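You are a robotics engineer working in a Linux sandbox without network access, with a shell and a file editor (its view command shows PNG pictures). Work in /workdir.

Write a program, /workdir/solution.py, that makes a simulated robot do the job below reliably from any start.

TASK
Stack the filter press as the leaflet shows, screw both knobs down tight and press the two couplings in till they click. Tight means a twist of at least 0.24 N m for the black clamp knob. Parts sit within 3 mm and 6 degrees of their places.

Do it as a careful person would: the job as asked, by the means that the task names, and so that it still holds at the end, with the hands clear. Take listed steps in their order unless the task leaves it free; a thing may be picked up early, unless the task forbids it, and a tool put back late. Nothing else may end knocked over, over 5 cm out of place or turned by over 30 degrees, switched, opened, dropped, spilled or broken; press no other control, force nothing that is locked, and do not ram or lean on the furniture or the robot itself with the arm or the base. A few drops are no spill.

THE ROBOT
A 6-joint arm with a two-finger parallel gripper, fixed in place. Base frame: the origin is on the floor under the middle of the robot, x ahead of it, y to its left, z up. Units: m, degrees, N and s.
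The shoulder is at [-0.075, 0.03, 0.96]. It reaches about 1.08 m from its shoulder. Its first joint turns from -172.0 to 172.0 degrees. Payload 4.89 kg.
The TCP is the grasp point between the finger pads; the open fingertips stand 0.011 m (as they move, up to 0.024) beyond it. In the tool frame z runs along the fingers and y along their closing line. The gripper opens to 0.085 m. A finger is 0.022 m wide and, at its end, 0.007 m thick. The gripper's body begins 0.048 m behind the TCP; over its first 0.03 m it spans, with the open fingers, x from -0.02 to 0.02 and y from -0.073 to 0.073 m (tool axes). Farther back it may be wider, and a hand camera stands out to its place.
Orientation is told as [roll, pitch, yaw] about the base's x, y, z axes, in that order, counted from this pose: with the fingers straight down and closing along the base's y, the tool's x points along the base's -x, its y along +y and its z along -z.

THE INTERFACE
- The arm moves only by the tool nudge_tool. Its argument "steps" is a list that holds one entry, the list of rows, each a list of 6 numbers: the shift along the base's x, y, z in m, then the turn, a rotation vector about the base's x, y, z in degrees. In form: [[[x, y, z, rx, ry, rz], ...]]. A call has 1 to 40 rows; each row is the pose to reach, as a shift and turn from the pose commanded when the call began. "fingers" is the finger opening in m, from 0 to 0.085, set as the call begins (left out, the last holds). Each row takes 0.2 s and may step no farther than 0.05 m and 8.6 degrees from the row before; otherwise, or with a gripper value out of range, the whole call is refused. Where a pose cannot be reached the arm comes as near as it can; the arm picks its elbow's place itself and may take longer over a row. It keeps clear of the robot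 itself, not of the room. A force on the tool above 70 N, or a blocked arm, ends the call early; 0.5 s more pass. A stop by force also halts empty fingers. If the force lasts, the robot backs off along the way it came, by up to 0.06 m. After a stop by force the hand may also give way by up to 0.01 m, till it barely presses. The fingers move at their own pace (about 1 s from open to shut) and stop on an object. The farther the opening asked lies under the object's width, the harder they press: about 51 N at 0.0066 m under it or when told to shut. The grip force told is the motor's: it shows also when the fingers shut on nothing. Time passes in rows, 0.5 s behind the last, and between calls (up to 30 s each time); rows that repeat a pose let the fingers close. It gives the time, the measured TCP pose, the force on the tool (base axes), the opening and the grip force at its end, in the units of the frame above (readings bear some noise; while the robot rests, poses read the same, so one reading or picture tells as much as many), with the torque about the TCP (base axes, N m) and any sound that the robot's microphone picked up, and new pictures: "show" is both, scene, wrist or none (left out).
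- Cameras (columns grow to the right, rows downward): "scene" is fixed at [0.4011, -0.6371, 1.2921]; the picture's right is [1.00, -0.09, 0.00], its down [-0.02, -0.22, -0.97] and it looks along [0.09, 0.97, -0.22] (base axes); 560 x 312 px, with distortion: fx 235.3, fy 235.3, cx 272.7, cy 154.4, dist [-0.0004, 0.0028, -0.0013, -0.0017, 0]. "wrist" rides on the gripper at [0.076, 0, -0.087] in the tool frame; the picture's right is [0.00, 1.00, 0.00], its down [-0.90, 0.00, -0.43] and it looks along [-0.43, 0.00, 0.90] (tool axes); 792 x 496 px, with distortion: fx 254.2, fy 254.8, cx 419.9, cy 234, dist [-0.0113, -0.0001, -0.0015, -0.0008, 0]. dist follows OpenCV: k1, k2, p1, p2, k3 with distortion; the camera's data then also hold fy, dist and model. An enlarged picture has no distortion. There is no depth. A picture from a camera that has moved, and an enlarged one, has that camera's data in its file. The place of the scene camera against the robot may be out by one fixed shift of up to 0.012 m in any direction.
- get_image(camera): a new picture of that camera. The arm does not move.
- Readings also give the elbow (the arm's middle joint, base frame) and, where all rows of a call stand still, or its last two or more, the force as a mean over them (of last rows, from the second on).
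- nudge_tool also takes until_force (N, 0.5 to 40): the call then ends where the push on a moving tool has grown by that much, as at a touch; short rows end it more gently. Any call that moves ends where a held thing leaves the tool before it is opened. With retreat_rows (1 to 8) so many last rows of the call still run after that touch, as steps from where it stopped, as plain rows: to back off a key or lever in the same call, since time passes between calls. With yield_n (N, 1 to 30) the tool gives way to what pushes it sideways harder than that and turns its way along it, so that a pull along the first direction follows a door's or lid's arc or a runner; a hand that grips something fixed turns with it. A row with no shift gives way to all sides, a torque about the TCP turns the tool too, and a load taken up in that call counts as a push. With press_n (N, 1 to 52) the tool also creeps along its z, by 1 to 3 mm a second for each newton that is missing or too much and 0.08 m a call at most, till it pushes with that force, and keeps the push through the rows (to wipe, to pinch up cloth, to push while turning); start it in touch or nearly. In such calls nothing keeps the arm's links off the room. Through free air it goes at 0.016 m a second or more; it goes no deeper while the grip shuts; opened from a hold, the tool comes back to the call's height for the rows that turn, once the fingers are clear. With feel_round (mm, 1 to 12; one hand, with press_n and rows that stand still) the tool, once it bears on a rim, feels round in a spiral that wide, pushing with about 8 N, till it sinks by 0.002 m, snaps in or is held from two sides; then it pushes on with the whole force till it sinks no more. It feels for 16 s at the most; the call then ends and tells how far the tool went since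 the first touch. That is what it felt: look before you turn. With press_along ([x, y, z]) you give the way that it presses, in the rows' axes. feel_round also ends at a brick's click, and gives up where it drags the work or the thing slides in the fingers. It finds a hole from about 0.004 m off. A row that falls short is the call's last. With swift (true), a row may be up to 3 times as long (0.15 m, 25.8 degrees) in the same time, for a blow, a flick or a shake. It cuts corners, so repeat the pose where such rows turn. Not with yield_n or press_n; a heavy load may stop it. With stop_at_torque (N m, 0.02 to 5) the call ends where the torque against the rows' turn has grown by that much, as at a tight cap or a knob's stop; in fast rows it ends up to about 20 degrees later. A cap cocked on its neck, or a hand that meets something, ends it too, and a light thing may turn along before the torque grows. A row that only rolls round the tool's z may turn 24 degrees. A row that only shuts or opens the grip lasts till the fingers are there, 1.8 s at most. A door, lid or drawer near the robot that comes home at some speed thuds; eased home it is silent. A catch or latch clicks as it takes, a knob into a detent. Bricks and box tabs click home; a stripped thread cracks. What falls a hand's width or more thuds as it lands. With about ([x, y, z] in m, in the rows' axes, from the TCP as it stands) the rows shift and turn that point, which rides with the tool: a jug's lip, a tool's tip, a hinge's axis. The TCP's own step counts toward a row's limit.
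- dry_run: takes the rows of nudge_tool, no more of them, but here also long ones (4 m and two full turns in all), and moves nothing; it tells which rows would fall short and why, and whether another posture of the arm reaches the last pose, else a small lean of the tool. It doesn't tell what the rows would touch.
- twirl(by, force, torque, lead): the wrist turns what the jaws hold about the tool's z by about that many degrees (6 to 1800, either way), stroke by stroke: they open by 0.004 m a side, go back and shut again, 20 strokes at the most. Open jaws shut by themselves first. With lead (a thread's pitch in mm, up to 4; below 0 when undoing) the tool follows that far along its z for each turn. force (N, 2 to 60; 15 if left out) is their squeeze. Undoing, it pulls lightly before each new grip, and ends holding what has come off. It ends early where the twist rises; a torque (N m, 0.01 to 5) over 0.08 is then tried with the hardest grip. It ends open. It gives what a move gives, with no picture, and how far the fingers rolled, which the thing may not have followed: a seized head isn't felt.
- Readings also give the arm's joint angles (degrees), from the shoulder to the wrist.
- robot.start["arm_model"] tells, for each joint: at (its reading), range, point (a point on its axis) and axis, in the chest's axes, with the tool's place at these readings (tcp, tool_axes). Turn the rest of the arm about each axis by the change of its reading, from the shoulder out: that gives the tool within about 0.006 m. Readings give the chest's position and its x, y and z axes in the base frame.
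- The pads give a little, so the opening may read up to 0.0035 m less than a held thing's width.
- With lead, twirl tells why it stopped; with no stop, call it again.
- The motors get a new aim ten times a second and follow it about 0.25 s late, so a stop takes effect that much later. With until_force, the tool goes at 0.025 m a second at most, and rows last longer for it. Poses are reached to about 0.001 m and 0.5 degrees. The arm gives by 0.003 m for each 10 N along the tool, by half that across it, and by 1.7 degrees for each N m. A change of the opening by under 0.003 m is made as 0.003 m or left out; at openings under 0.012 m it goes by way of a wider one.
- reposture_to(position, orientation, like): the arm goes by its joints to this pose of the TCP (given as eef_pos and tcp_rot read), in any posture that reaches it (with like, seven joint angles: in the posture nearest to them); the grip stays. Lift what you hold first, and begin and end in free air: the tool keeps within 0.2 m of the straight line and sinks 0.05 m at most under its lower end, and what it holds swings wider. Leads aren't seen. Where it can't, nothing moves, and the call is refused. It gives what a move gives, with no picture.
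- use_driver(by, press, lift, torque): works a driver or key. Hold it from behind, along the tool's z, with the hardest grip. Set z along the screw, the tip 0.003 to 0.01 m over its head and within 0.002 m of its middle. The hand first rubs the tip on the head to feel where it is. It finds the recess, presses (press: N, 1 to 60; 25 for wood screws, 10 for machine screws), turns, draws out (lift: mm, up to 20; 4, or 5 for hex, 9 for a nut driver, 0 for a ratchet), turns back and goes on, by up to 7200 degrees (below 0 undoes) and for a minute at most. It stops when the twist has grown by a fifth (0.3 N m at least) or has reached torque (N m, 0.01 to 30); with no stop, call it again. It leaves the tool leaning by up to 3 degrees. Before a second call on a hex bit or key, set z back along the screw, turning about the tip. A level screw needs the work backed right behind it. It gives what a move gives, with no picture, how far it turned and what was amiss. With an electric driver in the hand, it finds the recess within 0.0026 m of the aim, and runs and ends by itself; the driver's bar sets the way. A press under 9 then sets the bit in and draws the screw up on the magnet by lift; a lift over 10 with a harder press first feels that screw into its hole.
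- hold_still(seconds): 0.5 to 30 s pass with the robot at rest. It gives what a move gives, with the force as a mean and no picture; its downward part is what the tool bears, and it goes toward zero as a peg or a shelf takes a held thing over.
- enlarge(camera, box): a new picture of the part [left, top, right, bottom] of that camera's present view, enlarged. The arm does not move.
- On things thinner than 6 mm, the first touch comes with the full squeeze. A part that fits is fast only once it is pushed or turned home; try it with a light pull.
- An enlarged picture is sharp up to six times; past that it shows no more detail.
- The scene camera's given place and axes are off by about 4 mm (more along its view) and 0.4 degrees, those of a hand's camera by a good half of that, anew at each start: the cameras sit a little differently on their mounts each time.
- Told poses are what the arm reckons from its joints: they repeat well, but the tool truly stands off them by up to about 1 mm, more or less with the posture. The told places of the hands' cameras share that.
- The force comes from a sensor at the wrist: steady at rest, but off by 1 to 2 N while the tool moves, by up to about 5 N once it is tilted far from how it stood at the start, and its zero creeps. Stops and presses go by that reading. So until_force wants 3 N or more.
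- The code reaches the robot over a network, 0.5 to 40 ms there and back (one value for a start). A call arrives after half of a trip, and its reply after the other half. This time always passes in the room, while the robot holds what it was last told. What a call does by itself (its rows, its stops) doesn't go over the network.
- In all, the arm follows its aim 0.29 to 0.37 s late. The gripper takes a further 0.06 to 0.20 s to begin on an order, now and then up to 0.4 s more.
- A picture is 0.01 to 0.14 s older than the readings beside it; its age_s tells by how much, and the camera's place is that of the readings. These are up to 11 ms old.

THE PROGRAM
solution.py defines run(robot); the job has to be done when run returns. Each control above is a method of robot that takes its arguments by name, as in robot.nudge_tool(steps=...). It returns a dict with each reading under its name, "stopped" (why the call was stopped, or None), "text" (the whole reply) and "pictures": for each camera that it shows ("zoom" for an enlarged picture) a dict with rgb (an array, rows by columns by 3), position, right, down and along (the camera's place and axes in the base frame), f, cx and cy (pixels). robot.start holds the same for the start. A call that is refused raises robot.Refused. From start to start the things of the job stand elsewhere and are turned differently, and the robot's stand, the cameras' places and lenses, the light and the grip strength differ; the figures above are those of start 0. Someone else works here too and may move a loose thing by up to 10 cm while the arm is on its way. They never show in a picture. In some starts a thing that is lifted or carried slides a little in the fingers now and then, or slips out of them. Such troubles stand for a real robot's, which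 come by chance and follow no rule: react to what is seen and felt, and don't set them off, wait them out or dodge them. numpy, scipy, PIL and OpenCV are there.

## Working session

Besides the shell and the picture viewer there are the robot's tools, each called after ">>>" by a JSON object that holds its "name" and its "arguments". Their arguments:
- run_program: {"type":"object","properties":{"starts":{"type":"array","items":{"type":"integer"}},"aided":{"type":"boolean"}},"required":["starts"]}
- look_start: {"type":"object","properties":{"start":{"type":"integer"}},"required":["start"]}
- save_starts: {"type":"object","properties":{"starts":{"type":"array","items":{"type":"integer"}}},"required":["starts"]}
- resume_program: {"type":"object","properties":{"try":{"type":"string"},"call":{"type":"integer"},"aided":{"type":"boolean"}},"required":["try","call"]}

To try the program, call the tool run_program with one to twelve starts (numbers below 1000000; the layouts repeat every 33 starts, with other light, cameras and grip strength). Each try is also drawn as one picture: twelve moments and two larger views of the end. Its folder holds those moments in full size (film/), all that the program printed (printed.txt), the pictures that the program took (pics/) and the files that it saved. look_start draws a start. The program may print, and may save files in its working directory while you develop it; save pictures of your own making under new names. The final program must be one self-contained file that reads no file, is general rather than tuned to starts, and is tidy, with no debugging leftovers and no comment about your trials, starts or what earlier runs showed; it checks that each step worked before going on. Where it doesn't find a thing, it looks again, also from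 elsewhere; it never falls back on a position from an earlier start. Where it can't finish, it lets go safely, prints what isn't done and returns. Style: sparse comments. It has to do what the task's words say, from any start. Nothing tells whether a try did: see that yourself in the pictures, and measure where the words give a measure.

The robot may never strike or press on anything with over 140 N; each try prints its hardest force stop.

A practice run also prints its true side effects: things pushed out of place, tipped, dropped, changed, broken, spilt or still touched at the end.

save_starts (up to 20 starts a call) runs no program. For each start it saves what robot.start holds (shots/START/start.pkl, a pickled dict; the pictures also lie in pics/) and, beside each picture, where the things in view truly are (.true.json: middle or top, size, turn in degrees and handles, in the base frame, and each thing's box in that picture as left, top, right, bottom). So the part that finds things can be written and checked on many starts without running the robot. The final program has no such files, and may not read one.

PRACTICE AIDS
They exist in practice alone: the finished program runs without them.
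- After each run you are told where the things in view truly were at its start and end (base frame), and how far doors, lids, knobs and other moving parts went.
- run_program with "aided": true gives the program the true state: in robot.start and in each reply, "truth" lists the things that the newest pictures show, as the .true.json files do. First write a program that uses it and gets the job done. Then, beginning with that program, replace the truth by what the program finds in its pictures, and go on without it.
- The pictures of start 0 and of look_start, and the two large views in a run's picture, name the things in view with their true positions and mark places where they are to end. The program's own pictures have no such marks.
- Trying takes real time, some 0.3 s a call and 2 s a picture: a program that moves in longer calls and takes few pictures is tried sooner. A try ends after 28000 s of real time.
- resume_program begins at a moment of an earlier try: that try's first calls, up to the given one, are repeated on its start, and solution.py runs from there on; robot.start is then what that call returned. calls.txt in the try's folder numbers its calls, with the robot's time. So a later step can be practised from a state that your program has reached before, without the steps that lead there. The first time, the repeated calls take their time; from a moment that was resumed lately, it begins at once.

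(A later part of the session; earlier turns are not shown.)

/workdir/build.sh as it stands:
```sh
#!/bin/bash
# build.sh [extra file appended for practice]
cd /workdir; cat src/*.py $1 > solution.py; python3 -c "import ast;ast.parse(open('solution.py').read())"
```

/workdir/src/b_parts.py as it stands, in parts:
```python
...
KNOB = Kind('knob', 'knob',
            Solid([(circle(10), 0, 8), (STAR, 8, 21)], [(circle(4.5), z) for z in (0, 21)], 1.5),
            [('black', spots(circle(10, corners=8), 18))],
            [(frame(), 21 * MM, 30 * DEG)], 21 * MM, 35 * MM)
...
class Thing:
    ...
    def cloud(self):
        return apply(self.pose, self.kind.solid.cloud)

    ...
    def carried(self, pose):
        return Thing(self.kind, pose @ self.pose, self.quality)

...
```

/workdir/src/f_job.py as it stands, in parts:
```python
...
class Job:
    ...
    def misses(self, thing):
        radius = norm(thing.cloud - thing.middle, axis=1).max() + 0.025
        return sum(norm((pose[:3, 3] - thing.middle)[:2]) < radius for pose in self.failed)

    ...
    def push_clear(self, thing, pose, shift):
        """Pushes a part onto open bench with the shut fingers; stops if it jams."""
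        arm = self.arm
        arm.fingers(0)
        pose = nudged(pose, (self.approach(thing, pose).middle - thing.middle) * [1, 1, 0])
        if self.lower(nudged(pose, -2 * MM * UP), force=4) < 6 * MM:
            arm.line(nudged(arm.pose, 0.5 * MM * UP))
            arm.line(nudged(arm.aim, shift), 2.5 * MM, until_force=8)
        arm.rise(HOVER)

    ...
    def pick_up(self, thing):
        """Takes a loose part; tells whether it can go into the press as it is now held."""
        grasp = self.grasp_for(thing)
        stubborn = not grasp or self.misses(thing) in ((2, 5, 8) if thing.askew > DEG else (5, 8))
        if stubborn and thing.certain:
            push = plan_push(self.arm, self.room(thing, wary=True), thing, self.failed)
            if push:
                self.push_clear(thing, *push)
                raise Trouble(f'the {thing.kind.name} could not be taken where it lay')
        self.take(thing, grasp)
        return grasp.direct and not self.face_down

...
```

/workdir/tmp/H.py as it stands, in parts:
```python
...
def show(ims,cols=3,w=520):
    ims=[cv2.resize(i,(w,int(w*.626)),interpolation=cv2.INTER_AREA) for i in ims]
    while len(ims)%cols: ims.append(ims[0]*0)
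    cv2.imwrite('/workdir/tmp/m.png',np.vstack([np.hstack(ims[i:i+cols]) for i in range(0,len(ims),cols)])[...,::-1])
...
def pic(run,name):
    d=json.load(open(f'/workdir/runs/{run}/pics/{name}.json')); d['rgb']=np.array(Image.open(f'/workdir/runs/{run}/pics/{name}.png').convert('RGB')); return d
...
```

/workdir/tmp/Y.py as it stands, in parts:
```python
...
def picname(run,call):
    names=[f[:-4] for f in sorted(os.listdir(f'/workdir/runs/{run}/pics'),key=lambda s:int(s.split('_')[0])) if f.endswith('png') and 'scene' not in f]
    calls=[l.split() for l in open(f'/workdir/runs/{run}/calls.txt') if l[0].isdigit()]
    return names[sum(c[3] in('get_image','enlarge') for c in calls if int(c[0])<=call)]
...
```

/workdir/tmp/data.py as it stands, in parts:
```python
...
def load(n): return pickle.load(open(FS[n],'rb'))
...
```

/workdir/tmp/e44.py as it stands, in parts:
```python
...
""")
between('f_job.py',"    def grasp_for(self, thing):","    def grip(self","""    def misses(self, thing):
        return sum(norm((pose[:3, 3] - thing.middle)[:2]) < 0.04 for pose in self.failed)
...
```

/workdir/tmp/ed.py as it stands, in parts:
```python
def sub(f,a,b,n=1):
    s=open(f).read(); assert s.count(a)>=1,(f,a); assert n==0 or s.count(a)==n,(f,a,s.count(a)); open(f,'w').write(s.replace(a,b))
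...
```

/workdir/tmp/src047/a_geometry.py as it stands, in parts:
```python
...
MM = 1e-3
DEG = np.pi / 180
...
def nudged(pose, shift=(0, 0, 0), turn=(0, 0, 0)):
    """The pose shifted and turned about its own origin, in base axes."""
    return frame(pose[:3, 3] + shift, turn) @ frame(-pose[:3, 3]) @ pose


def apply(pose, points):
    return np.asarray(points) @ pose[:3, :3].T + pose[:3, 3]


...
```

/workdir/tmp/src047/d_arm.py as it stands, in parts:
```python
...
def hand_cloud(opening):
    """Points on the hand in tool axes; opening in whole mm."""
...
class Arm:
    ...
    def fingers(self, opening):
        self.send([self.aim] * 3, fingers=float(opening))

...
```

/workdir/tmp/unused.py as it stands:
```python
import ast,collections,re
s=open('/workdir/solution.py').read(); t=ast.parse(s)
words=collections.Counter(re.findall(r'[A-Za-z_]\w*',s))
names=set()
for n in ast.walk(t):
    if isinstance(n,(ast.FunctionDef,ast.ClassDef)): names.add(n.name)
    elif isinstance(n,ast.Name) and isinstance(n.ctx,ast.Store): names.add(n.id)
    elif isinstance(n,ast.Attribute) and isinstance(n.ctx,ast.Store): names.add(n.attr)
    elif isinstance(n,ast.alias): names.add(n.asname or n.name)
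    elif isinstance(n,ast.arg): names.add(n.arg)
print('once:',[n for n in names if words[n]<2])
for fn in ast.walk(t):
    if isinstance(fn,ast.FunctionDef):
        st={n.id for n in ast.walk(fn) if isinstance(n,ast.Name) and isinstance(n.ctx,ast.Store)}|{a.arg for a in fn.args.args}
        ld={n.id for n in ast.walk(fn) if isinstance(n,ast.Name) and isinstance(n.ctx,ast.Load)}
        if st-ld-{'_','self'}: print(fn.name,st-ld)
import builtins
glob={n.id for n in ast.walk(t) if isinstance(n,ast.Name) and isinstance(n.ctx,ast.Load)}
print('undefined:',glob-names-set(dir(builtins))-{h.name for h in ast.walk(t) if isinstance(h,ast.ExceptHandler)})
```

```bash
cd /workdir/src && export OMP_NUM_THREADS=1 && cat > ../tmp/e1.py <<'E'
from ed import *
sub('f_job.py','''        stubborn = not grasp or self.misses(thing) in ((2, 5, 8) if thing.askew > DEG else (5, 8))
        if stubborn and thing.certain:
''','''        if thing.certain and (not grasp or self.misses(thing) > (2 if thing.askew > DEG else 3)):
''')
sub('f_job.py','''        arm = self.arm
        arm.fingers(0)
        pose = nudged(pose, (self.approach''','''        arm, self.failed = self.arm, []
        arm.fingers(0)
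        pose = nudged(pose, (self.approach''')
E
PYTHONPATH=../tmp python3 ../tmp/e1.py; cd ..; ./build.sh; cat > tmp/t83.py <<'E'
from Y import *
ims=[]
for run,n in (('047_start12',941),('047_start12',993),('046_start27',970),('047_start27',570)):
    pic_,pose,op,mount,name,before,after,truth=pickle.load(open(f'/workdir/runs/{run}/held{n:04d}.pkl','rb'))
    h=Thing(KNOB,after); t=h.carried(pose); hand=apply(pose,hand_cloud(round(op/MM)))
    print(run,n,'tilt',t.tilt/DEG,'knob over hand low',(t.cloud[:,2].min()-hand[:,2].min())/MM,'held mid',h.middle/MM,'at',t.middle,[ (x['centre'],x['tilt']) for x in truth if 'knob' in x['name']])
    ims.append(pic_['rgb'])
    if run!='046_start27': ims.append(pic(run,picname(run,n+7))['rgb'])
show(ims,3,430)
E
cd tmp; python3 t83.py; grep -A3 "^#948\|^#1000 " ../runs/047_start12/log.txt | cut -c1-250; grep "^#97[0-9].*inspect" ../runs/047_start12/log.txt | cut -c1-200
```

```text
047_start12 941 tilt 0.7629076478207361 knob over hand low 8.243823339626587 held mid [ 0.8135 -0.1065  8.5061] at [0.6932 0.2209 0.7901] [([0.693, 0.22, 0.789], 2), ([0.522, 0.571, 0.894], 0)]
047_start12 993 tilt 0.7634414911282645 knob over hand low 8.102470001670635 held mid [ 1.1996 -0.0565  9.03  ] at [0.6933 0.2203 0.7893] [([0.693, 0.22, 0.788], 2), ([0.522, 0.571, 0.894], 0)]
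046_start27 970 tilt 0.5025640350122949 knob over hand low 6.610644898333962 held mid [-0.4184  0.0846  9.5218] at [0.7895 0.2723 0.7882] [([0.79, 0.271, 0.787], 3), ([0.592, 0.569, 0.894], 0)]
047_start27 570 tilt 7.776298716546531 knob over hand low 4.9307171817857265 held mid [ 1.6196  0.0519 12.2618] at [0.5474 0.3438 0.7881] [([0.951, 0.51, 0.75], 0), ([0.548, 0.343, 0.787], 7)]
#948   measure knob NONE
TROUBLE the knob is not where it was
--- #948 take_stock 13 knob
#964 t2076 s13 survey cpu 10 leaflets [1.0] loose 2/3 gre0.61 red0.66
--
#1000   measure knob NONE
TROUBLE the knob is not where it was
--- #1000 take_stock 13 knob
#1016 t2173 s13 survey cpu 10 leaflets [0.97] loose 2/3 gre0.63 red0.72
#979 t2111 s13 inspect knob q0.76 tilt 39 at [681.7  212.51 754.63] err [-0.3   0.51  0.63] true tilt 42 -> knob q0.86 tilt 41 at [681.68 211.99 754.53] err [-0.32 -0.01  0.53] true tilt 42
```

View /workdir/tmp/m.png

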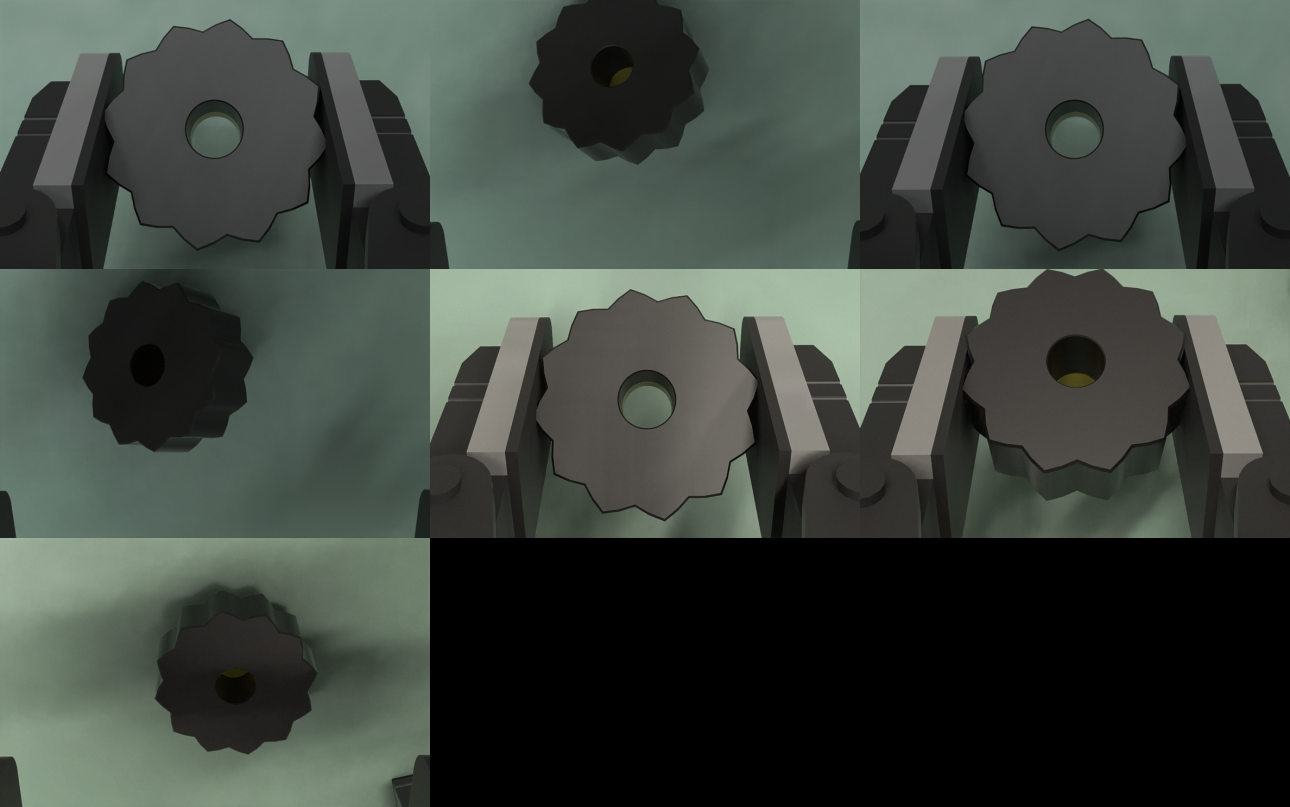

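```bash
cd /workdir && ./build.sh && python3 tmp/unused.py; awk 'length>110' solution.py; wc -l solution.py; head -25 solution.py; grep -n "truth\|pickle\|open(" solution.py | head; cp solution.py tmp/solution049.py; rm -rf tmp/src049; cp -r src tmp/src049
```

```text
once: ['run']
undefined: set()
1755 solution.py
"""Assembles the filter press: the stack, two sleeves, two knobs and two couplings."""
from copy import copy
from dataclasses import dataclass
from functools import lru_cache
from itertools import islice, product
from operator import attrgetter

import cv2
import numpy as np
from scipy import ndimage
from scipy.spatial.transform import Rotation

MM = 1e-3
DEG = np.pi / 180
UP = np.array([0.0, 0.0, 1.0])
inv, norm = np.linalg.inv, np.linalg.norm


class Trouble(Exception):
    """A step went wrong; it may be tried again."""


# ---------------------------------------------------------------- geometry

def heading(angle):
```

>>> {"name": "run_program", "arguments": {"starts": [69,70,71,72,73,74,75,76,77,78,79,80], "aided": false}}

```text
start 69: the program ran to its end; ended at 1276 s after 605 calls; force stops 0; side effects: none; picture: runs/049_start69/film.png
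truly, at the start (base frame, m): blue drain plate middle [0.361, 0.61, 0.745], turned -169.0 degrees; white filter pad middle [0.732, 0.457, 0.756], turned -59.0 degrees; yellow spacer frame middle [0.28, 0.764, 0.745], turned -169.0 degrees; blue drain plate middle [0.459, 0.72, 0.745], turned 16.0 degrees; black filter pad middle [0.809, 0.504, 0.756], turned -59.0 degrees; yellow spacer frame middle [0.371, 0.844, 0.745], turned -39.0 degrees; blue drain plate middle [0.557, 0.78, 0.745], turned -46.0 degrees; brown filter pad middle [0.655, 0.411, 0.756], turned -59.0 degrees; yellow spacer frame middle [0.527, 0.904, 0.745], turned -140.0 degrees; steel head plate middle [0.446, 0.444, 0.747], turned -97.0 degrees; white sleeve middle [0.634, 0.188, 0.751], turned 33.0 degrees; white sleeve middle [0.742, 0.317, 0.751], turned -6.0 degrees; black clamp knob middle [0.878, 0.393, 0.75], turned -148.0 degrees; black clamp knob middle [0.902, 0.337, 0.75], turned -50.0 degrees; red inlet coupling middle [0.681, 0.691, 0.748], turned -72.0 degrees; green outlet coupling middle [0.542, 0.367, 0.748], turned 103.0 degrees
truly, at the end (base frame, m): blue drain plate middle [0.624, 0.61, 0.805], turned 135.0 degrees; white filter pad middle [0.624, 0.61, 0.788], turned -45.0 degrees; yellow spacer frame middle [0.624, 0.611, 0.795], turned 135.0 degrees; blue drain plate middle [0.624, 0.611, 0.781], turned -45.0 degrees; black filter pad middle [0.624, 0.61, 0.812], turned -45.0 degrees; yellow spacer frame middle [0.624, 0.611, 0.819], turned 135.0 degrees; blue drain plate middle [0.625, 0.61, 0.829], turned 135.0 degrees; brown filter pad middle [0.624, 0.61, 0.836], turned -45.0 degrees; yellow spacer frame middle [0.625, 0.61, 0.843], turned 135.0 degrees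; steel head plate middle [0.624, 0.611, 0.855], turned 135.0 degrees; white sleeve middle [0.656, 0.578, 0.873], turned 67.0 degrees; white sleeve middle [0.593, 0.642, 0.873], turned 22.0 degrees; black clamp knob middle [0.656, 0.578, 0.894], turned -162.0 degrees; black clamp knob middle [0.593, 0.642, 0.894], turned -27.0 degrees; red inlet coupling middle [0.624, 0.611, 0.873], turned -151.0 degrees; green outlet coupling middle [0.582, 0.568, 0.783], turned -151.0 degrees
The filter press is assembled.

start 70: the program ran to its end; ended at 1291 s after 616 calls; force stops 0; side effects: none; picture: runs/049_start70/film.png
truly, at the start (base frame, m): blue drain plate middle [0.246, 0.553, 0.745], turned -85.0 degrees; white filter pad middle [0.734, 0.402, 0.756], turned -45.0 degrees; yellow spacer frame middle [0.31, 0.678, 0.745], turned -23.0 degrees; blue drain plate middle [0.473, 0.624, 0.745], turned -41.0 degrees; black filter pad middle [0.798, 0.465, 0.756], turned -45.0 degrees; yellow spacer frame middle [0.375, 0.766, 0.745], turned -26.0 degrees; blue drain plate middle [0.538, 0.694, 0.745], turned -40.0 degrees; brown filter pad middle [0.67, 0.338, 0.756], turned -45.0 degrees; yellow spacer frame middle [0.481, 0.874, 0.745], turned 57.0 degrees; steel head plate middle [0.753, 0.229, 0.747], turned -88.0 degrees; white sleeve middle [0.858, 0.249, 0.751], turned 97.0 degrees; white sleeve middle [0.545, 0.295, 0.751], turned 99.0 degrees; black clamp knob middle [0.901, 0.414, 0.75], turned 113.0 degrees; black clamp knob middle [0.826, 0.344, 0.75], turned 32.0 degrees; red inlet coupling middle [0.448, 0.376, 0.748], turned -180.0 degrees; green outlet coupling middle [0.57, 0.377, 0.748], turned -161.0 degrees
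truly, at the end (base frame, m): blue drain plate middle [0.624, 0.54, 0.781], turned 135.0 degrees; white filter pad middle [0.624, 0.54, 0.788], turned -45.0 degrees; yellow spacer frame middle [0.625, 0.54, 0.795], turned -45.0 degrees; blue drain plate middle [0.624, 0.539, 0.829], turned -45.0 degrees; black filter pad middle [0.624, 0.54, 0.812], turned -45.0 degrees; yellow spacer frame middle [0.625, 0.54, 0.819], turned -45.0 degrees; blue drain plate middle [0.624, 0.539, 0.805], turned -46.0 degrees; brown filter pad middle [0.624, 0.539, 0.836], turned -45.0 degrees; yellow spacer frame middle [0.625, 0.54, 0.843], turned -45.0 degrees; steel head plate middle [0.624, 0.54, 0.855], turned 135.0 degrees; white sleeve middle [0.593, 0.571, 0.873], turned 134.0 degrees; white sleeve middle [0.657, 0.508, 0.873], turned 129.0 degrees; black clamp knob middle [0.656, 0.508, 0.894], turned 98.0 degrees; black clamp knob middle [0.593, 0.571, 0.894], turned 7.0 degrees; red inlet coupling middle [0.624, 0.54, 0.873], turned -150.0 degrees; green outlet coupling middle [0.582, 0.497, 0.783], turned -150.0 degrees
Trouble: the fingers missed the head plate
The filter press is assembled.

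start 71: the program ran to its end; ended at 1461 s after 720 calls; force stops 0; side effects: none; picture: runs/049_start71/film.png
truly, at the start (base frame, m): blue drain plate middle [0.52, 0.657, 0.745], turned -144.0 degrees; white filter pad middle [0.805, 0.402, 0.756], turned -45.0 degrees; yellow spacer frame middle [0.297, 0.651, 0.745], turned 89.0 degrees; blue drain plate middle [0.489, 0.416, 0.745], turned -72.0 degrees; black filter pad middle [0.868, 0.465, 0.756], turned -45.0 degrees; yellow spacer frame middle [0.412, 0.748, 0.745], turned -82.0 degrees; blue drain plate middle [0.462, 0.899, 0.745], turned 93.0 degrees; brown filter pad middle [0.741, 0.338, 0.756], turned -45.0 degrees; yellow spacer frame middle [0.387, 0.545, 0.745], turned 54.0 degrees; steel head plate middle [0.73, 0.171, 0.747], turned -100.0 degrees; white sleeve middle [0.729, 0.632, 0.751], turned -33.0 degrees; white sleeve middle [0.982, 0.468, 0.751], turned 142.0 degrees; black clamp knob middle [0.888, 0.333, 0.75], turned 115.0 degrees; black clamp knob middle [0.835, 0.278, 0.75], turned 74.0 degrees; green outlet coupling middle [0.646, 0.371, 0.748], turned 157.0 degrees; coupling block middle [0.607, 0.451, 0.749], turned -45.0 degrees
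truly, at the end (base frame, m): blue drain plate middle [0.695, 0.539, 0.781], turned 135.0 degrees; yellow spacer frame middle [0.695, 0.539, 0.819], turned -45.0 degrees; blue drain plate middle [0.696, 0.54, 0.805], turned 135.0 degrees; yellow spacer frame middle [0.696, 0.54, 0.843], turned 135.0 degrees; blue drain plate middle [0.696, 0.539, 0.829], turned -45.0 degrees; brown filter pad middle [0.696, 0.539, 0.836], turned -45.0 degrees; yellow spacer frame middle [0.695, 0.54, 0.795], turned -45.0 degrees; steel head plate middle [0.696, 0.54, 0.855], turned 135.0 degrees; white sleeve middle [0.664, 0.572, 0.872], turned -22.0 degrees; white sleeve middle [0.727, 0.507, 0.872], turned 93.0 degrees; black clamp knob middle [0.664, 0.571, 0.894], turned 79.0 degrees; black clamp knob middle [0.727, 0.508, 0.894], turned 31.0 degrees; red inlet coupling middle [0.695, 0.54, 0.873], turned 179.0 degrees; green outlet coupling middle [0.653, 0.497, 0.783], turned -150.0 degrees; filter press base middle [0.686, 0.531, 0.817], turned -45.0 degrees; coupling block middle [0.607, 0.451, 0.749], turned -45.0 degrees
Trouble: the red coupling is not where it was
The filter press is assembled.

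start 72: the program ran to its end; ended at 1305 s after 632 calls; force stops 0; side effects: none; picture: runs/049_start72/film.png
truly, at the start (base frame, m): blue drain plate middle [0.414, 0.397, 0.745], turned -160.0 degrees; white filter pad middle [0.686, 0.425, 0.756], turned -42.0 degrees; yellow spacer frame middle [0.254, 0.738, 0.745], turned -34.0 degrees; blue drain plate middle [0.648, 0.663, 0.745], turned -48.0 degrees; black filter pad middle [0.746, 0.491, 0.756], turned -42.0 degrees; yellow spacer frame middle [0.334, 0.817, 0.745], turned -49.0 degrees; blue drain plate middle [0.491, 0.738, 0.745], turned -8.0 degrees; brown filter pad middle [0.626, 0.358, 0.756], turned -42.0 degrees; yellow spacer frame middle [0.409, 0.918, 0.745], turned 55.0 degrees; steel head plate middle [0.689, 0.242, 0.747], turned 72.0 degrees; white sleeve middle [0.866, 0.523, 0.751], turned -177.0 degrees; white sleeve middle [0.561, 0.417, 0.751], turned 1.0 degrees; black clamp knob middle [0.865, 0.353, 0.75], turned -164.0 degrees; black clamp knob middle [0.994, 0.452, 0.75], turned 115.0 degrees; red inlet coupling middle [0.381, 0.633, 0.748], turned 169.0 degrees; green outlet coupling middle [0.391, 0.558, 0.748], turned 144.0 degrees
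truly, at the end (base frame, m): blue drain plate middle [0.589, 0.575, 0.781], turned 136.0 degrees; yellow spacer frame middle [0.589, 0.575, 0.819], turned 135.0 degrees; blue drain plate middle [0.589, 0.575, 0.829], turned 134.0 degrees; black filter pad middle [0.589, 0.574, 0.812], turned -45.0 degrees; yellow spacer frame middle [0.589, 0.575, 0.795], turned 135.0 degrees; blue drain plate middle [0.589, 0.575, 0.805], turned -45.0 degrees; brown filter pad middle [0.589, 0.575, 0.836], turned -45.0 degrees; yellow spacer frame middle [0.59, 0.575, 0.843], turned -45.0 degrees; steel head plate middle [0.589, 0.575, 0.855], turned -45.0 degrees; white sleeve middle [0.558, 0.607, 0.872], turned 56.0 degrees; black clamp knob middle [0.557, 0.607, 0.894], turned 179.0 degrees; black clamp knob middle [0.621, 0.543, 0.894], turned 57.0 degrees; red inlet coupling middle [0.589, 0.575, 0.873], turned -150.0 degrees; green outlet coupling middle [0.547, 0.532, 0.783], turned -151.0 degrees; filter press base middle [0.58, 0.566, 0.817], turned -45.0 degrees; leaflet middle [0.758, 0.76, 0.873], turned -45.0 degrees
Trouble: the yellow frame is not where it was
The filter press is assembled.

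start 73: the program ran to its end; ended at 1262 s after 621 calls; force stops 0; side effects: none; picture: runs/049_start73/film.png
truly, at the start (base frame, m): blue drain plate middle [0.512, 0.053, 0.745], turned 18.0 degrees; white filter pad middle [0.69, -0.293, 0.756], turned -88.0 degrees; yellow spacer frame middle [0.583, 0.32, 0.745], turned -108.0 degrees; blue drain plate middle [0.687, 0.064, 0.745], turned 110.0 degrees; black filter pad middle [0.779, -0.29, 0.756], turned -88.0 degrees; yellow spacer frame middle [0.699, 0.236, 0.745], turned -89.0 degrees; blue drain plate middle [0.819, 0.027, 0.745], turned -87.0 degrees; brown filter pad middle [0.6, -0.296, 0.756], turned -88.0 degrees; yellow spacer frame middle [0.896, 0.169, 0.745], turned -43.0 degrees; steel head plate middle [0.886, -0.441, 0.747], turned 52.0 degrees; white sleeve middle [0.477, -0.174, 0.751], turned 91.0 degrees; white sleeve middle [0.557, -0.422, 0.751], turned -118.0 degrees; black clamp knob middle [0.403, -0.309, 0.75], turned -6.0 degrees; black clamp knob middle [0.661, -0.425, 0.75], turned 153.0 degrees; red inlet coupling middle [0.51, -0.018, 0.748], turned -91.0 degrees; green outlet coupling middle [0.523, -0.111, 0.748], turned -119.0 degrees
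truly, at the end (base frame, m): blue drain plate middle [0.723, -0.109, 0.781], turned -90.0 degrees; white filter pad middle [0.723, -0.11, 0.788], turned -90.0 degrees; yellow spacer frame middle [0.723, -0.109, 0.819], turned 90.0 degrees; blue drain plate middle [0.723, -0.109, 0.805], turned 90.0 degrees; black filter pad middle [0.723, -0.109, 0.812], turned -89.0 degrees; yellow spacer frame middle [0.723, -0.109, 0.843], turned 90.0 degrees; blue drain plate middle [0.723, -0.109, 0.829], turned -90.0 degrees; brown filter pad middle [0.723, -0.11, 0.836], turned -90.0 degrees; yellow spacer frame middle [0.723, -0.109, 0.795], turned -89.0 degrees; steel head plate middle [0.723, -0.11, 0.855], turned 90.0 degrees; white sleeve middle [0.723, -0.155, 0.873], turned 127.0 degrees; white sleeve middle [0.723, -0.065, 0.872], turned -69.0 degrees; black clamp knob middle [0.723, -0.155, 0.894], turned -8.0 degrees; black clamp knob middle [0.723, -0.065, 0.894], turned 114.0 degrees; red inlet coupling middle [0.723, -0.11, 0.873], turned 165.0 degrees; green outlet coupling middle [0.663, -0.11, 0.784], turned 165.0 degrees
Trouble: the blue plate is not where it was
The filter press is assembled.

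start 74: the program ran to its end; ended at 1287 s after 656 calls; force stops 0; side effects: none; picture: runs/049_start74/film.png
truly, at the start (base frame, m): blue drain plate middle [0.422, 0.383, 0.745], turned -180.0 degrees; white filter pad middle [0.788, 0.328, 0.756], turned -42.0 degrees; yellow spacer frame middle [0.337, 0.498, 0.745], turned 162.0 degrees; blue drain plate middle [0.526, 0.526, 0.745], turned -49.0 degrees; black filter pad middle [0.849, 0.394, 0.756], turned -42.0 degrees; yellow spacer frame middle [0.397, 0.608, 0.745], turned -57.0 degrees; blue drain plate middle [0.568, 0.605, 0.745], turned 138.0 degrees; brown filter pad middle [0.727, 0.262, 0.756], turned -42.0 degrees; yellow spacer frame middle [0.613, 0.757, 0.745], turned 138.0 degrees; steel head plate middle [0.691, 0.134, 0.747], turned 108.0 degrees; white sleeve middle [0.842, 0.157, 0.751], turned -120.0 degrees; white sleeve middle [0.918, 0.26, 0.751], turned 81.0 degrees; black clamp knob middle [0.861, 0.22, 0.75], turned -27.0 degrees; black clamp knob middle [0.954, 0.212, 0.75], turned 3.0 degrees; red inlet coupling middle [0.545, 0.307, 0.748], turned 124.0 degrees; green outlet coupling middle [0.63, 0.258, 0.748], turned 13.0 degrees
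truly, at the end (base frame, m): blue drain plate middle [0.696, 0.469, 0.781], turned 135.0 degrees; yellow spacer frame middle [0.695, 0.469, 0.795], turned 135.0 degrees; blue drain plate middle [0.695, 0.469, 0.829], turned -46.0 degrees; black filter pad middle [0.695, 0.469, 0.812], turned -45.0 degrees; yellow spacer frame middle [0.695, 0.468, 0.819], turned 135.0 degrees; blue drain plate middle [0.694, 0.469, 0.805], turned 135.0 degrees; yellow spacer frame middle [0.695, 0.469, 0.843], turned -45.0 degrees; steel head plate middle [0.696, 0.469, 0.855], turned 135.0 degrees; white sleeve middle [0.663, 0.501, 0.873], turned -65.0 degrees; white sleeve middle [0.727, 0.436, 0.873], turned 157.0 degrees; black clamp knob middle [0.663, 0.501, 0.894], turned -47.0 degrees; black clamp knob middle [0.727, 0.437, 0.894], turned -8.0 degrees; red inlet coupling middle [0.696, 0.469, 0.873], turned -150.0 degrees; green outlet coupling middle [0.653, 0.426, 0.783], turned -150.0 degrees; filter press base middle [0.686, 0.46, 0.817], turned -45.0 degrees; leaflet middle [0.91, 0.584, 0.873], turned -49.0 degrees
Trouble: the yellow frame is not where it was
The filter press is assembled.

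start 75: the program ran to its end; ended at 1225 s after 593 calls; force stops 0; side effects: none; picture: runs/049_start75/film.png
truly, at the start (base frame, m): blue drain plate middle [0.421, 0.588, 0.745], turned -45.0 degrees; white filter pad middle [0.739, 0.377, 0.756], turned -43.0 degrees; yellow spacer frame middle [0.265, 0.546, 0.745], turned 22.0 degrees; blue drain plate middle [0.435, 0.413, 0.745], turned 126.0 degrees; black filter pad middle [0.8, 0.443, 0.756], turned -43.0 degrees; yellow spacer frame middle [0.433, 0.713, 0.745], turned 146.0 degrees; blue drain plate middle [0.548, 0.732, 0.745], turned -36.0 degrees; brown filter pad middle [0.678, 0.311, 0.756], turned -43.0 degrees; yellow spacer frame middle [0.397, 0.895, 0.745], turned 101.0 degrees; steel head plate middle [0.899, 0.349, 0.747], turned 158.0 degrees; white sleeve middle [0.57, 0.201, 0.751], turned 163.0 degrees; white sleeve middle [0.747, 0.149, 0.751], turned -143.0 degrees; black clamp knob middle [0.711, 0.596, 0.75], turned 115.0 degrees; black clamp knob middle [0.938, 0.504, 0.75], turned 62.0 degrees; red inlet coupling middle [0.556, 0.268, 0.748], turned -121.0 degrees; green outlet coupling middle [0.474, 0.517, 0.748], turned 23.0 degrees
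truly, at the end (base frame, m): blue drain plate middle [0.625, 0.539, 0.805], turned 135.0 degrees; white filter pad middle [0.625, 0.539, 0.788], turned -46.0 degrees; yellow spacer frame middle [0.624, 0.539, 0.795], turned -45.0 degrees; blue drain plate middle [0.624, 0.539, 0.829], turned 135.0 degrees; yellow spacer frame middle [0.624, 0.539, 0.819], turned 135.0 degrees; blue drain plate middle [0.624, 0.54, 0.781], turned -45.0 degrees; brown filter pad middle [0.624, 0.539, 0.836], turned -46.0 degrees; yellow spacer frame middle [0.625, 0.54, 0.843], turned -45.0 degrees; steel head plate middle [0.624, 0.54, 0.855], turned 135.0 degrees; white sleeve middle [0.593, 0.572, 0.873], turned -156.0 degrees; white sleeve middle [0.656, 0.508, 0.873], turned -97.0 degrees; black clamp knob middle [0.593, 0.571, 0.894], turned -146.0 degrees; black clamp knob middle [0.656, 0.508, 0.894], turned -41.0 degrees; red inlet coupling middle [0.624, 0.54, 0.873], turned -150.0 degrees; green outlet coupling middle [0.582, 0.497, 0.783], turned -150.0 degrees; filter press base middle [0.616, 0.531, 0.817], turned -45.0 degrees
The filter press is assembled.

start 76: the program ran to its end; ended at 1320 s after 639 calls; force stops 0; side effects: none; picture: runs/049_start76/film.png
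truly, at the start (base frame, m): blue drain plate middle [0.424, 0.516, 0.745], turned -55.0 degrees; white filter pad middle [0.757, 0.336, 0.756], turned -55.0 degrees; yellow spacer frame middle [0.217, 0.633, 0.745], turned 134.0 degrees; blue drain plate middle [0.548, 0.646, 0.745], turned 145.0 degrees; black filter pad middle [0.83, 0.388, 0.756], turned -55.0 degrees; yellow spacer frame middle [0.408, 0.343, 0.745], turned 67.0 degrees; blue drain plate middle [0.349, 0.731, 0.745], turned -84.0 degrees; brown filter pad middle [0.683, 0.284, 0.756], turned -55.0 degrees; yellow spacer frame middle [0.528, 0.844, 0.745], turned -17.0 degrees; steel head plate middle [0.746, 0.091, 0.747], turned 43.0 degrees; white sleeve middle [0.7, 0.148, 0.751], turned 140.0 degrees; white sleeve middle [0.556, 0.239, 0.751], turned -67.0 degrees; black clamp knob middle [0.668, 0.558, 0.75], turned 62.0 degrees; black clamp knob middle [0.911, 0.254, 0.75], turned -88.0 degrees; red inlet coupling middle [0.495, 0.303, 0.748], turned -175.0 degrees; green outlet coupling middle [0.493, 0.554, 0.748], turned 39.0 degrees
truly, at the end (base frame, m): blue drain plate middle [0.625, 0.469, 0.829], turned 135.0 degrees; white filter pad middle [0.624, 0.468, 0.788], turned -45.0 degrees; yellow spacer frame middle [0.625, 0.469, 0.819], turned -45.0 degrees; blue drain plate middle [0.625, 0.468, 0.805], turned 135.0 degrees; yellow spacer frame middle [0.625, 0.469, 0.795], turned -45.0 degrees; blue drain plate middle [0.624, 0.468, 0.781], turned 135.0 degrees; yellow spacer frame middle [0.624, 0.468, 0.843], turned -45.0 degrees; steel head plate middle [0.624, 0.469, 0.855], turned -45.0 degrees; white sleeve middle [0.656, 0.437, 0.873], turned -179.0 degrees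; white sleeve middle [0.593, 0.501, 0.873], turned -31.0 degrees; black clamp knob middle [0.656, 0.437, 0.894], turned -131.0 degrees; black clamp knob middle [0.593, 0.5, 0.894], turned -111.0 degrees; red inlet coupling middle [0.624, 0.468, 0.873], turned -152.0 degrees; green outlet coupling middle [0.582, 0.426, 0.783], turned -150.0 degrees; filter press base middle [0.615, 0.46, 0.817], turned -45.0 degrees; leaflet middle [0.819, 0.615, 0.873], turned -46.0 degrees
Trouble: stopped in row 8: the held thing left the tool; the commanded pose is now the measured one
The filter press is assembled.

start 77: the program ran to its end; ended at 1222 s after 590 calls; force stops 1, the hardest at 70 N; side effects: none; picture: runs/049_start77/film.png
truly, at the start (base frame, m): blue drain plate middle [0.461, 0.32, 0.745], turned -180.0 degrees; white filter pad middle [0.714, 0.356, 0.756], turned -47.0 degrees; yellow spacer frame middle [0.318, 0.492, 0.745], turned 132.0 degrees; blue drain plate middle [0.409, 0.626, 0.745], turned 34.0 degrees; black filter pad middle [0.78, 0.417, 0.756], turned -47.0 degrees; yellow spacer frame middle [0.206, 0.77, 0.745], turned 122.0 degrees; blue drain plate middle [0.536, 0.676, 0.745], turned -44.0 degrees; brown filter pad middle [0.648, 0.294, 0.756], turned -47.0 degrees; yellow spacer frame middle [0.388, 0.832, 0.745], turned -146.0 degrees; steel head plate middle [0.831, 0.277, 0.747], turned -3.0 degrees; white sleeve middle [0.66, 0.576, 0.751], turned 107.0 degrees; white sleeve middle [0.934, 0.443, 0.751], turned 13.0 degrees; black clamp knob middle [0.507, 0.161, 0.75], turned -19.0 degrees; black clamp knob middle [1.044, 0.409, 0.75], turned 156.0 degrees; red inlet coupling middle [0.356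, 0.55, 0.748], turned 31.0 degrees; green outlet coupling middle [0.413, 0.452, 0.748], turned -35.0 degrees
truly, at the end (base frame, m): blue drain plate middle [0.589, 0.504, 0.805], turned 134.0 degrees; white filter pad middle [0.589, 0.504, 0.788], turned -45.0 degrees; yellow spacer frame middle [0.588, 0.504, 0.843], turned -45.0 degrees; blue drain plate middle [0.589, 0.504, 0.781], turned -44.0 degrees; black filter pad middle [0.589, 0.504, 0.812], turned -45.0 degrees; yellow spacer frame middle [0.589, 0.504, 0.819], turned -45.0 degrees; blue drain plate middle [0.589, 0.504, 0.829], turned -46.0 degrees; brown filter pad middle [0.589, 0.503, 0.836], turned -45.0 degrees; yellow spacer frame middle [0.59, 0.504, 0.795], turned 135.0 degrees; steel head plate middle [0.589, 0.504, 0.855], turned -45.0 degrees; white sleeve middle [0.558, 0.536, 0.873], turned 157.0 degrees; white sleeve middle [0.621, 0.472, 0.872], turned 68.0 degrees; black clamp knob middle [0.557, 0.536, 0.894], turned -26.0 degrees; black clamp knob middle [0.621, 0.472, 0.894], turned 90.0 degrees; red inlet coupling middle [0.589, 0.504, 0.873], turned -150.0 degrees; green outlet coupling middle [0.546, 0.462, 0.783], turned -150.0 degrees
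The filter press is assembled.

start 78: the program ran to its end; ended at 1224 s after 598 calls; force stops 0; side effects: none; picture: runs/049_start78/film.png
truly, at the start (base frame, m): blue drain plate middle [0.329, 0.402, 0.745], turned 10.0 degrees; white filter pad middle [0.637, 0.393, 0.756], turned -50.0 degrees; yellow spacer frame middle [0.128, 0.515, 0.745], turned -105.0 degrees; blue drain plate middle [0.302, 0.541, 0.745], turned -147.0 degrees; black filter pad middle [0.706, 0.451, 0.756], turned -50.0 degrees; yellow spacer frame middle [0.282, 0.691, 0.745], turned -19.0 degrees; blue drain plate middle [0.463, 0.727, 0.745], turned -55.0 degrees; brown filter pad middle [0.568, 0.335, 0.756], turned -50.0 degrees; yellow spacer frame middle [0.329, 0.856, 0.745], turned 23.0 degrees; steel head plate middle [0.517, 0.205, 0.747], turned -25.0 degrees; white sleeve middle [0.916, 0.34, 0.751], turned 21.0 degrees; white sleeve middle [0.635, 0.178, 0.751], turned 52.0 degrees; black clamp knob middle [0.869, 0.468, 0.75], turned 65.0 degrees; black clamp knob middle [0.779, 0.307, 0.75], turned 98.0 degrees; red inlet coupling middle [0.582, 0.652, 0.748], turned -64.0 degrees; green outlet coupling middle [0.711, 0.34, 0.748], turned 172.0 degrees
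truly, at the end (base frame, m): blue drain plate middle [0.553, 0.539, 0.805], turned -45.0 degrees; yellow spacer frame middle [0.554, 0.539, 0.795], turned 135.0 degrees; blue drain plate middle [0.554, 0.539, 0.781], turned 135.0 degrees; yellow spacer frame middle [0.554, 0.54, 0.843], turned -45.0 degrees; blue drain plate middle [0.553, 0.54, 0.829], turned 135.0 degrees; brown filter pad middle [0.554, 0.539, 0.836], turned -45.0 degrees; yellow spacer frame middle [0.554, 0.539, 0.819], turned -45.0 degrees; steel head plate middle [0.554, 0.54, 0.855], turned -45.0 degrees; white sleeve middle [0.586, 0.507, 0.873], turned -178.0 degrees; white sleeve middle [0.522, 0.572, 0.872], turned 90.0 degrees; black clamp knob middle [0.585, 0.508, 0.894], turned 28.0 degrees; black clamp knob middle [0.522, 0.571, 0.894], turned 40.0 degrees; red inlet coupling middle [0.554, 0.54, 0.873], turned -151.0 degrees; green outlet coupling middle [0.511, 0.497, 0.783], turned -149.0 degrees; filter press base middle [0.545, 0.531, 0.817], turned -45.0 degrees; leaflet middle [0.739, 0.7, 0.873], turned -42.0 degrees
The filter press is assembled.

start 79: the program ran to its end; ended at 1259 s after 614 calls; force stops 0; side effects: none; picture: runs/049_start79/film.png
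truly, at the start (base frame, m): blue drain plate middle [0.374, 0.597, 0.745], turned 15.0 degrees; white filter pad middle [0.676, 0.377, 0.756], turned -45.0 degrees; yellow spacer frame middle [0.178, 0.726, 0.745], turned 133.0 degrees; blue drain plate middle [0.271, 0.491, 0.745], turned 109.0 degrees; black filter pad middle [0.74, 0.44, 0.756], turned -45.0 degrees; yellow spacer frame middle [0.272, 0.839, 0.745], turned -86.0 degrees; blue drain plate middle [0.596, 0.657, 0.745], turned 136.0 degrees; brown filter pad middle [0.612, 0.314, 0.756], turned -45.0 degrees; yellow spacer frame middle [0.477, 0.832, 0.745], turned -150.0 degrees; steel head plate middle [0.581, 0.154, 0.747], turned 24.0 degrees; white sleeve middle [0.665, 0.084, 0.751], turned 146.0 degrees; white sleeve middle [0.654, 0.225, 0.751], turned -66.0 degrees; black clamp knob middle [0.885, 0.358, 0.75], turned 170.0 degrees; black clamp knob middle [0.467, 0.308, 0.75], turned -79.0 degrees; red inlet coupling middle [0.51, 0.367, 0.748], turned 58.0 degrees; green outlet coupling middle [0.374, 0.736, 0.748], turned 46.0 degrees
truly, at the end (base frame, m): blue drain plate middle [0.554, 0.54, 0.781], turned -45.0 degrees; white filter pad middle [0.554, 0.539, 0.788], turned -46.0 degrees; yellow spacer frame middle [0.554, 0.54, 0.819], turned -45.0 degrees; blue drain plate middle [0.554, 0.54, 0.805], turned -45.0 degrees; black filter pad middle [0.554, 0.539, 0.812], turned -45.0 degrees; yellow spacer frame middle [0.554, 0.54, 0.795], turned 135.0 degrees; blue drain plate middle [0.554, 0.54, 0.829], turned 135.0 degrees; brown filter pad middle [0.554, 0.539, 0.836], turned -45.0 degrees; yellow spacer frame middle [0.554, 0.539, 0.843], turned 135.0 degrees; steel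 head plate middle [0.554, 0.54, 0.855], turned -45.0 degrees; white sleeve middle [0.522, 0.571, 0.873], turned -161.0 degrees; white sleeve middle [0.585, 0.508, 0.873], turned -23.0 degrees; black clamp knob middle [0.585, 0.508, 0.894], turned 167.0 degrees; black clamp knob middle [0.522, 0.571, 0.894], turned -111.0 degrees; red inlet coupling middle [0.554, 0.54, 0.873], turned -150.0 degrees; green outlet coupling middle [0.511, 0.497, 0.783], turned -149.0 degrees
Trouble: stopped in row 1: the arm was blocked (forearm on something outside); the commanded pose is now the measured one
The filter press is assembled.

start 80: the program ran to its end; ended at 1392 s after 689 calls; force stops 1, the hardest at 77 N; side effects: none; picture: runs/049_start80/film.png
truly, at the start (base frame, m): blue drain plate middle [0.318, 0.517, 0.745], turned 139.0 degrees; white filter pad middle [0.642, 0.451, 0.756], turned -42.0 degrees; yellow spacer frame middle [0.19, 0.638, 0.745], turned -131.0 degrees; blue drain plate middle [0.376, 0.663, 0.745], turned 66.0 degrees; black filter pad middle [0.702, 0.518, 0.756], turned -42.0 degrees; yellow spacer frame middle [0.224, 0.919, 0.745], turned -11.0 degrees; blue drain plate middle [0.474, 0.779, 0.745], turned -41.0 degrees; brown filter pad middle [0.581, 0.384, 0.756], turned -42.0 degrees; yellow spacer frame middle [0.445, 0.952, 0.745], turned -21.0 degrees; steel head plate middle [0.495, 0.312, 0.747], turned -96.0 degrees; white sleeve middle [0.869, 0.512, 0.751], turned -104.0 degrees; white sleeve middle [0.694, 0.379, 0.751], turned 101.0 degrees; black clamp knob middle [0.819, 0.423, 0.75], turned -48.0 degrees; black clamp knob middle [0.92, 0.438, 0.75], turned -79.0 degrees; red inlet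 coupling middle [0.405, 0.39, 0.748], turned -122.0 degrees; green outlet coupling middle [0.315, 0.794, 0.748], turned 20.0 degrees
truly, at the end (base frame, m): blue drain plate middle [0.554, 0.61, 0.829], turned -45.0 degrees; white filter pad middle [0.554, 0.61, 0.788], turned -45.0 degrees; yellow spacer frame middle [0.554, 0.61, 0.795], turned 135.0 degrees; blue drain plate middle [0.554, 0.61, 0.781], turned -45.0 degrees; yellow spacer frame middle [0.553, 0.61, 0.819], turned -45.0 degrees; blue drain plate middle [0.554, 0.61, 0.805], turned -45.0 degrees; brown filter pad middle [0.554, 0.61, 0.836], turned -45.0 degrees; yellow spacer frame middle [0.554, 0.61, 0.843], turned -45.0 degrees; steel head plate middle [0.554, 0.611, 0.855], turned 135.0 degrees; white sleeve middle [0.585, 0.578, 0.873], turned -73.0 degrees; white sleeve middle [0.522, 0.642, 0.873], turned 110.0 degrees; black clamp knob middle [0.522, 0.642, 0.894], turned -70.0 degrees; black clamp knob middle [0.586, 0.578, 0.894], turned -104.0 degrees; red inlet coupling middle [0.554, 0.611, 0.873], turned -148.0 degrees; green outlet coupling middle [0.511, 0.568, 0.783], turned -150.0 degrees; filter press base middle [0.545, 0.601, 0.817], turned -45.0 degrees
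Trouble: stopped in row 8: the held thing left the tool; the commanded pose is now the measured one
Trouble: stopped in row 20: the held thing left the tool; the commanded pose is now the measured one
The filter press is assembled.
```

```bash
cd /workdir; cmp solution.py tmp/solution049.py && echo same; wc -l solution.py; ls runs/049_start79; cat runs/049_start79/printed.txt | head -60; grep -n -i "block" runs/049_start79/calls.txt | head
```

```text
same
1755 solution.py
calls.txt
film
film.png
pics
printed.txt
solution.py
Trouble: stopped in row 1: the arm was blocked (forearm on something outside); the commanded pose is now the measured one
The filter press is assembled.
```

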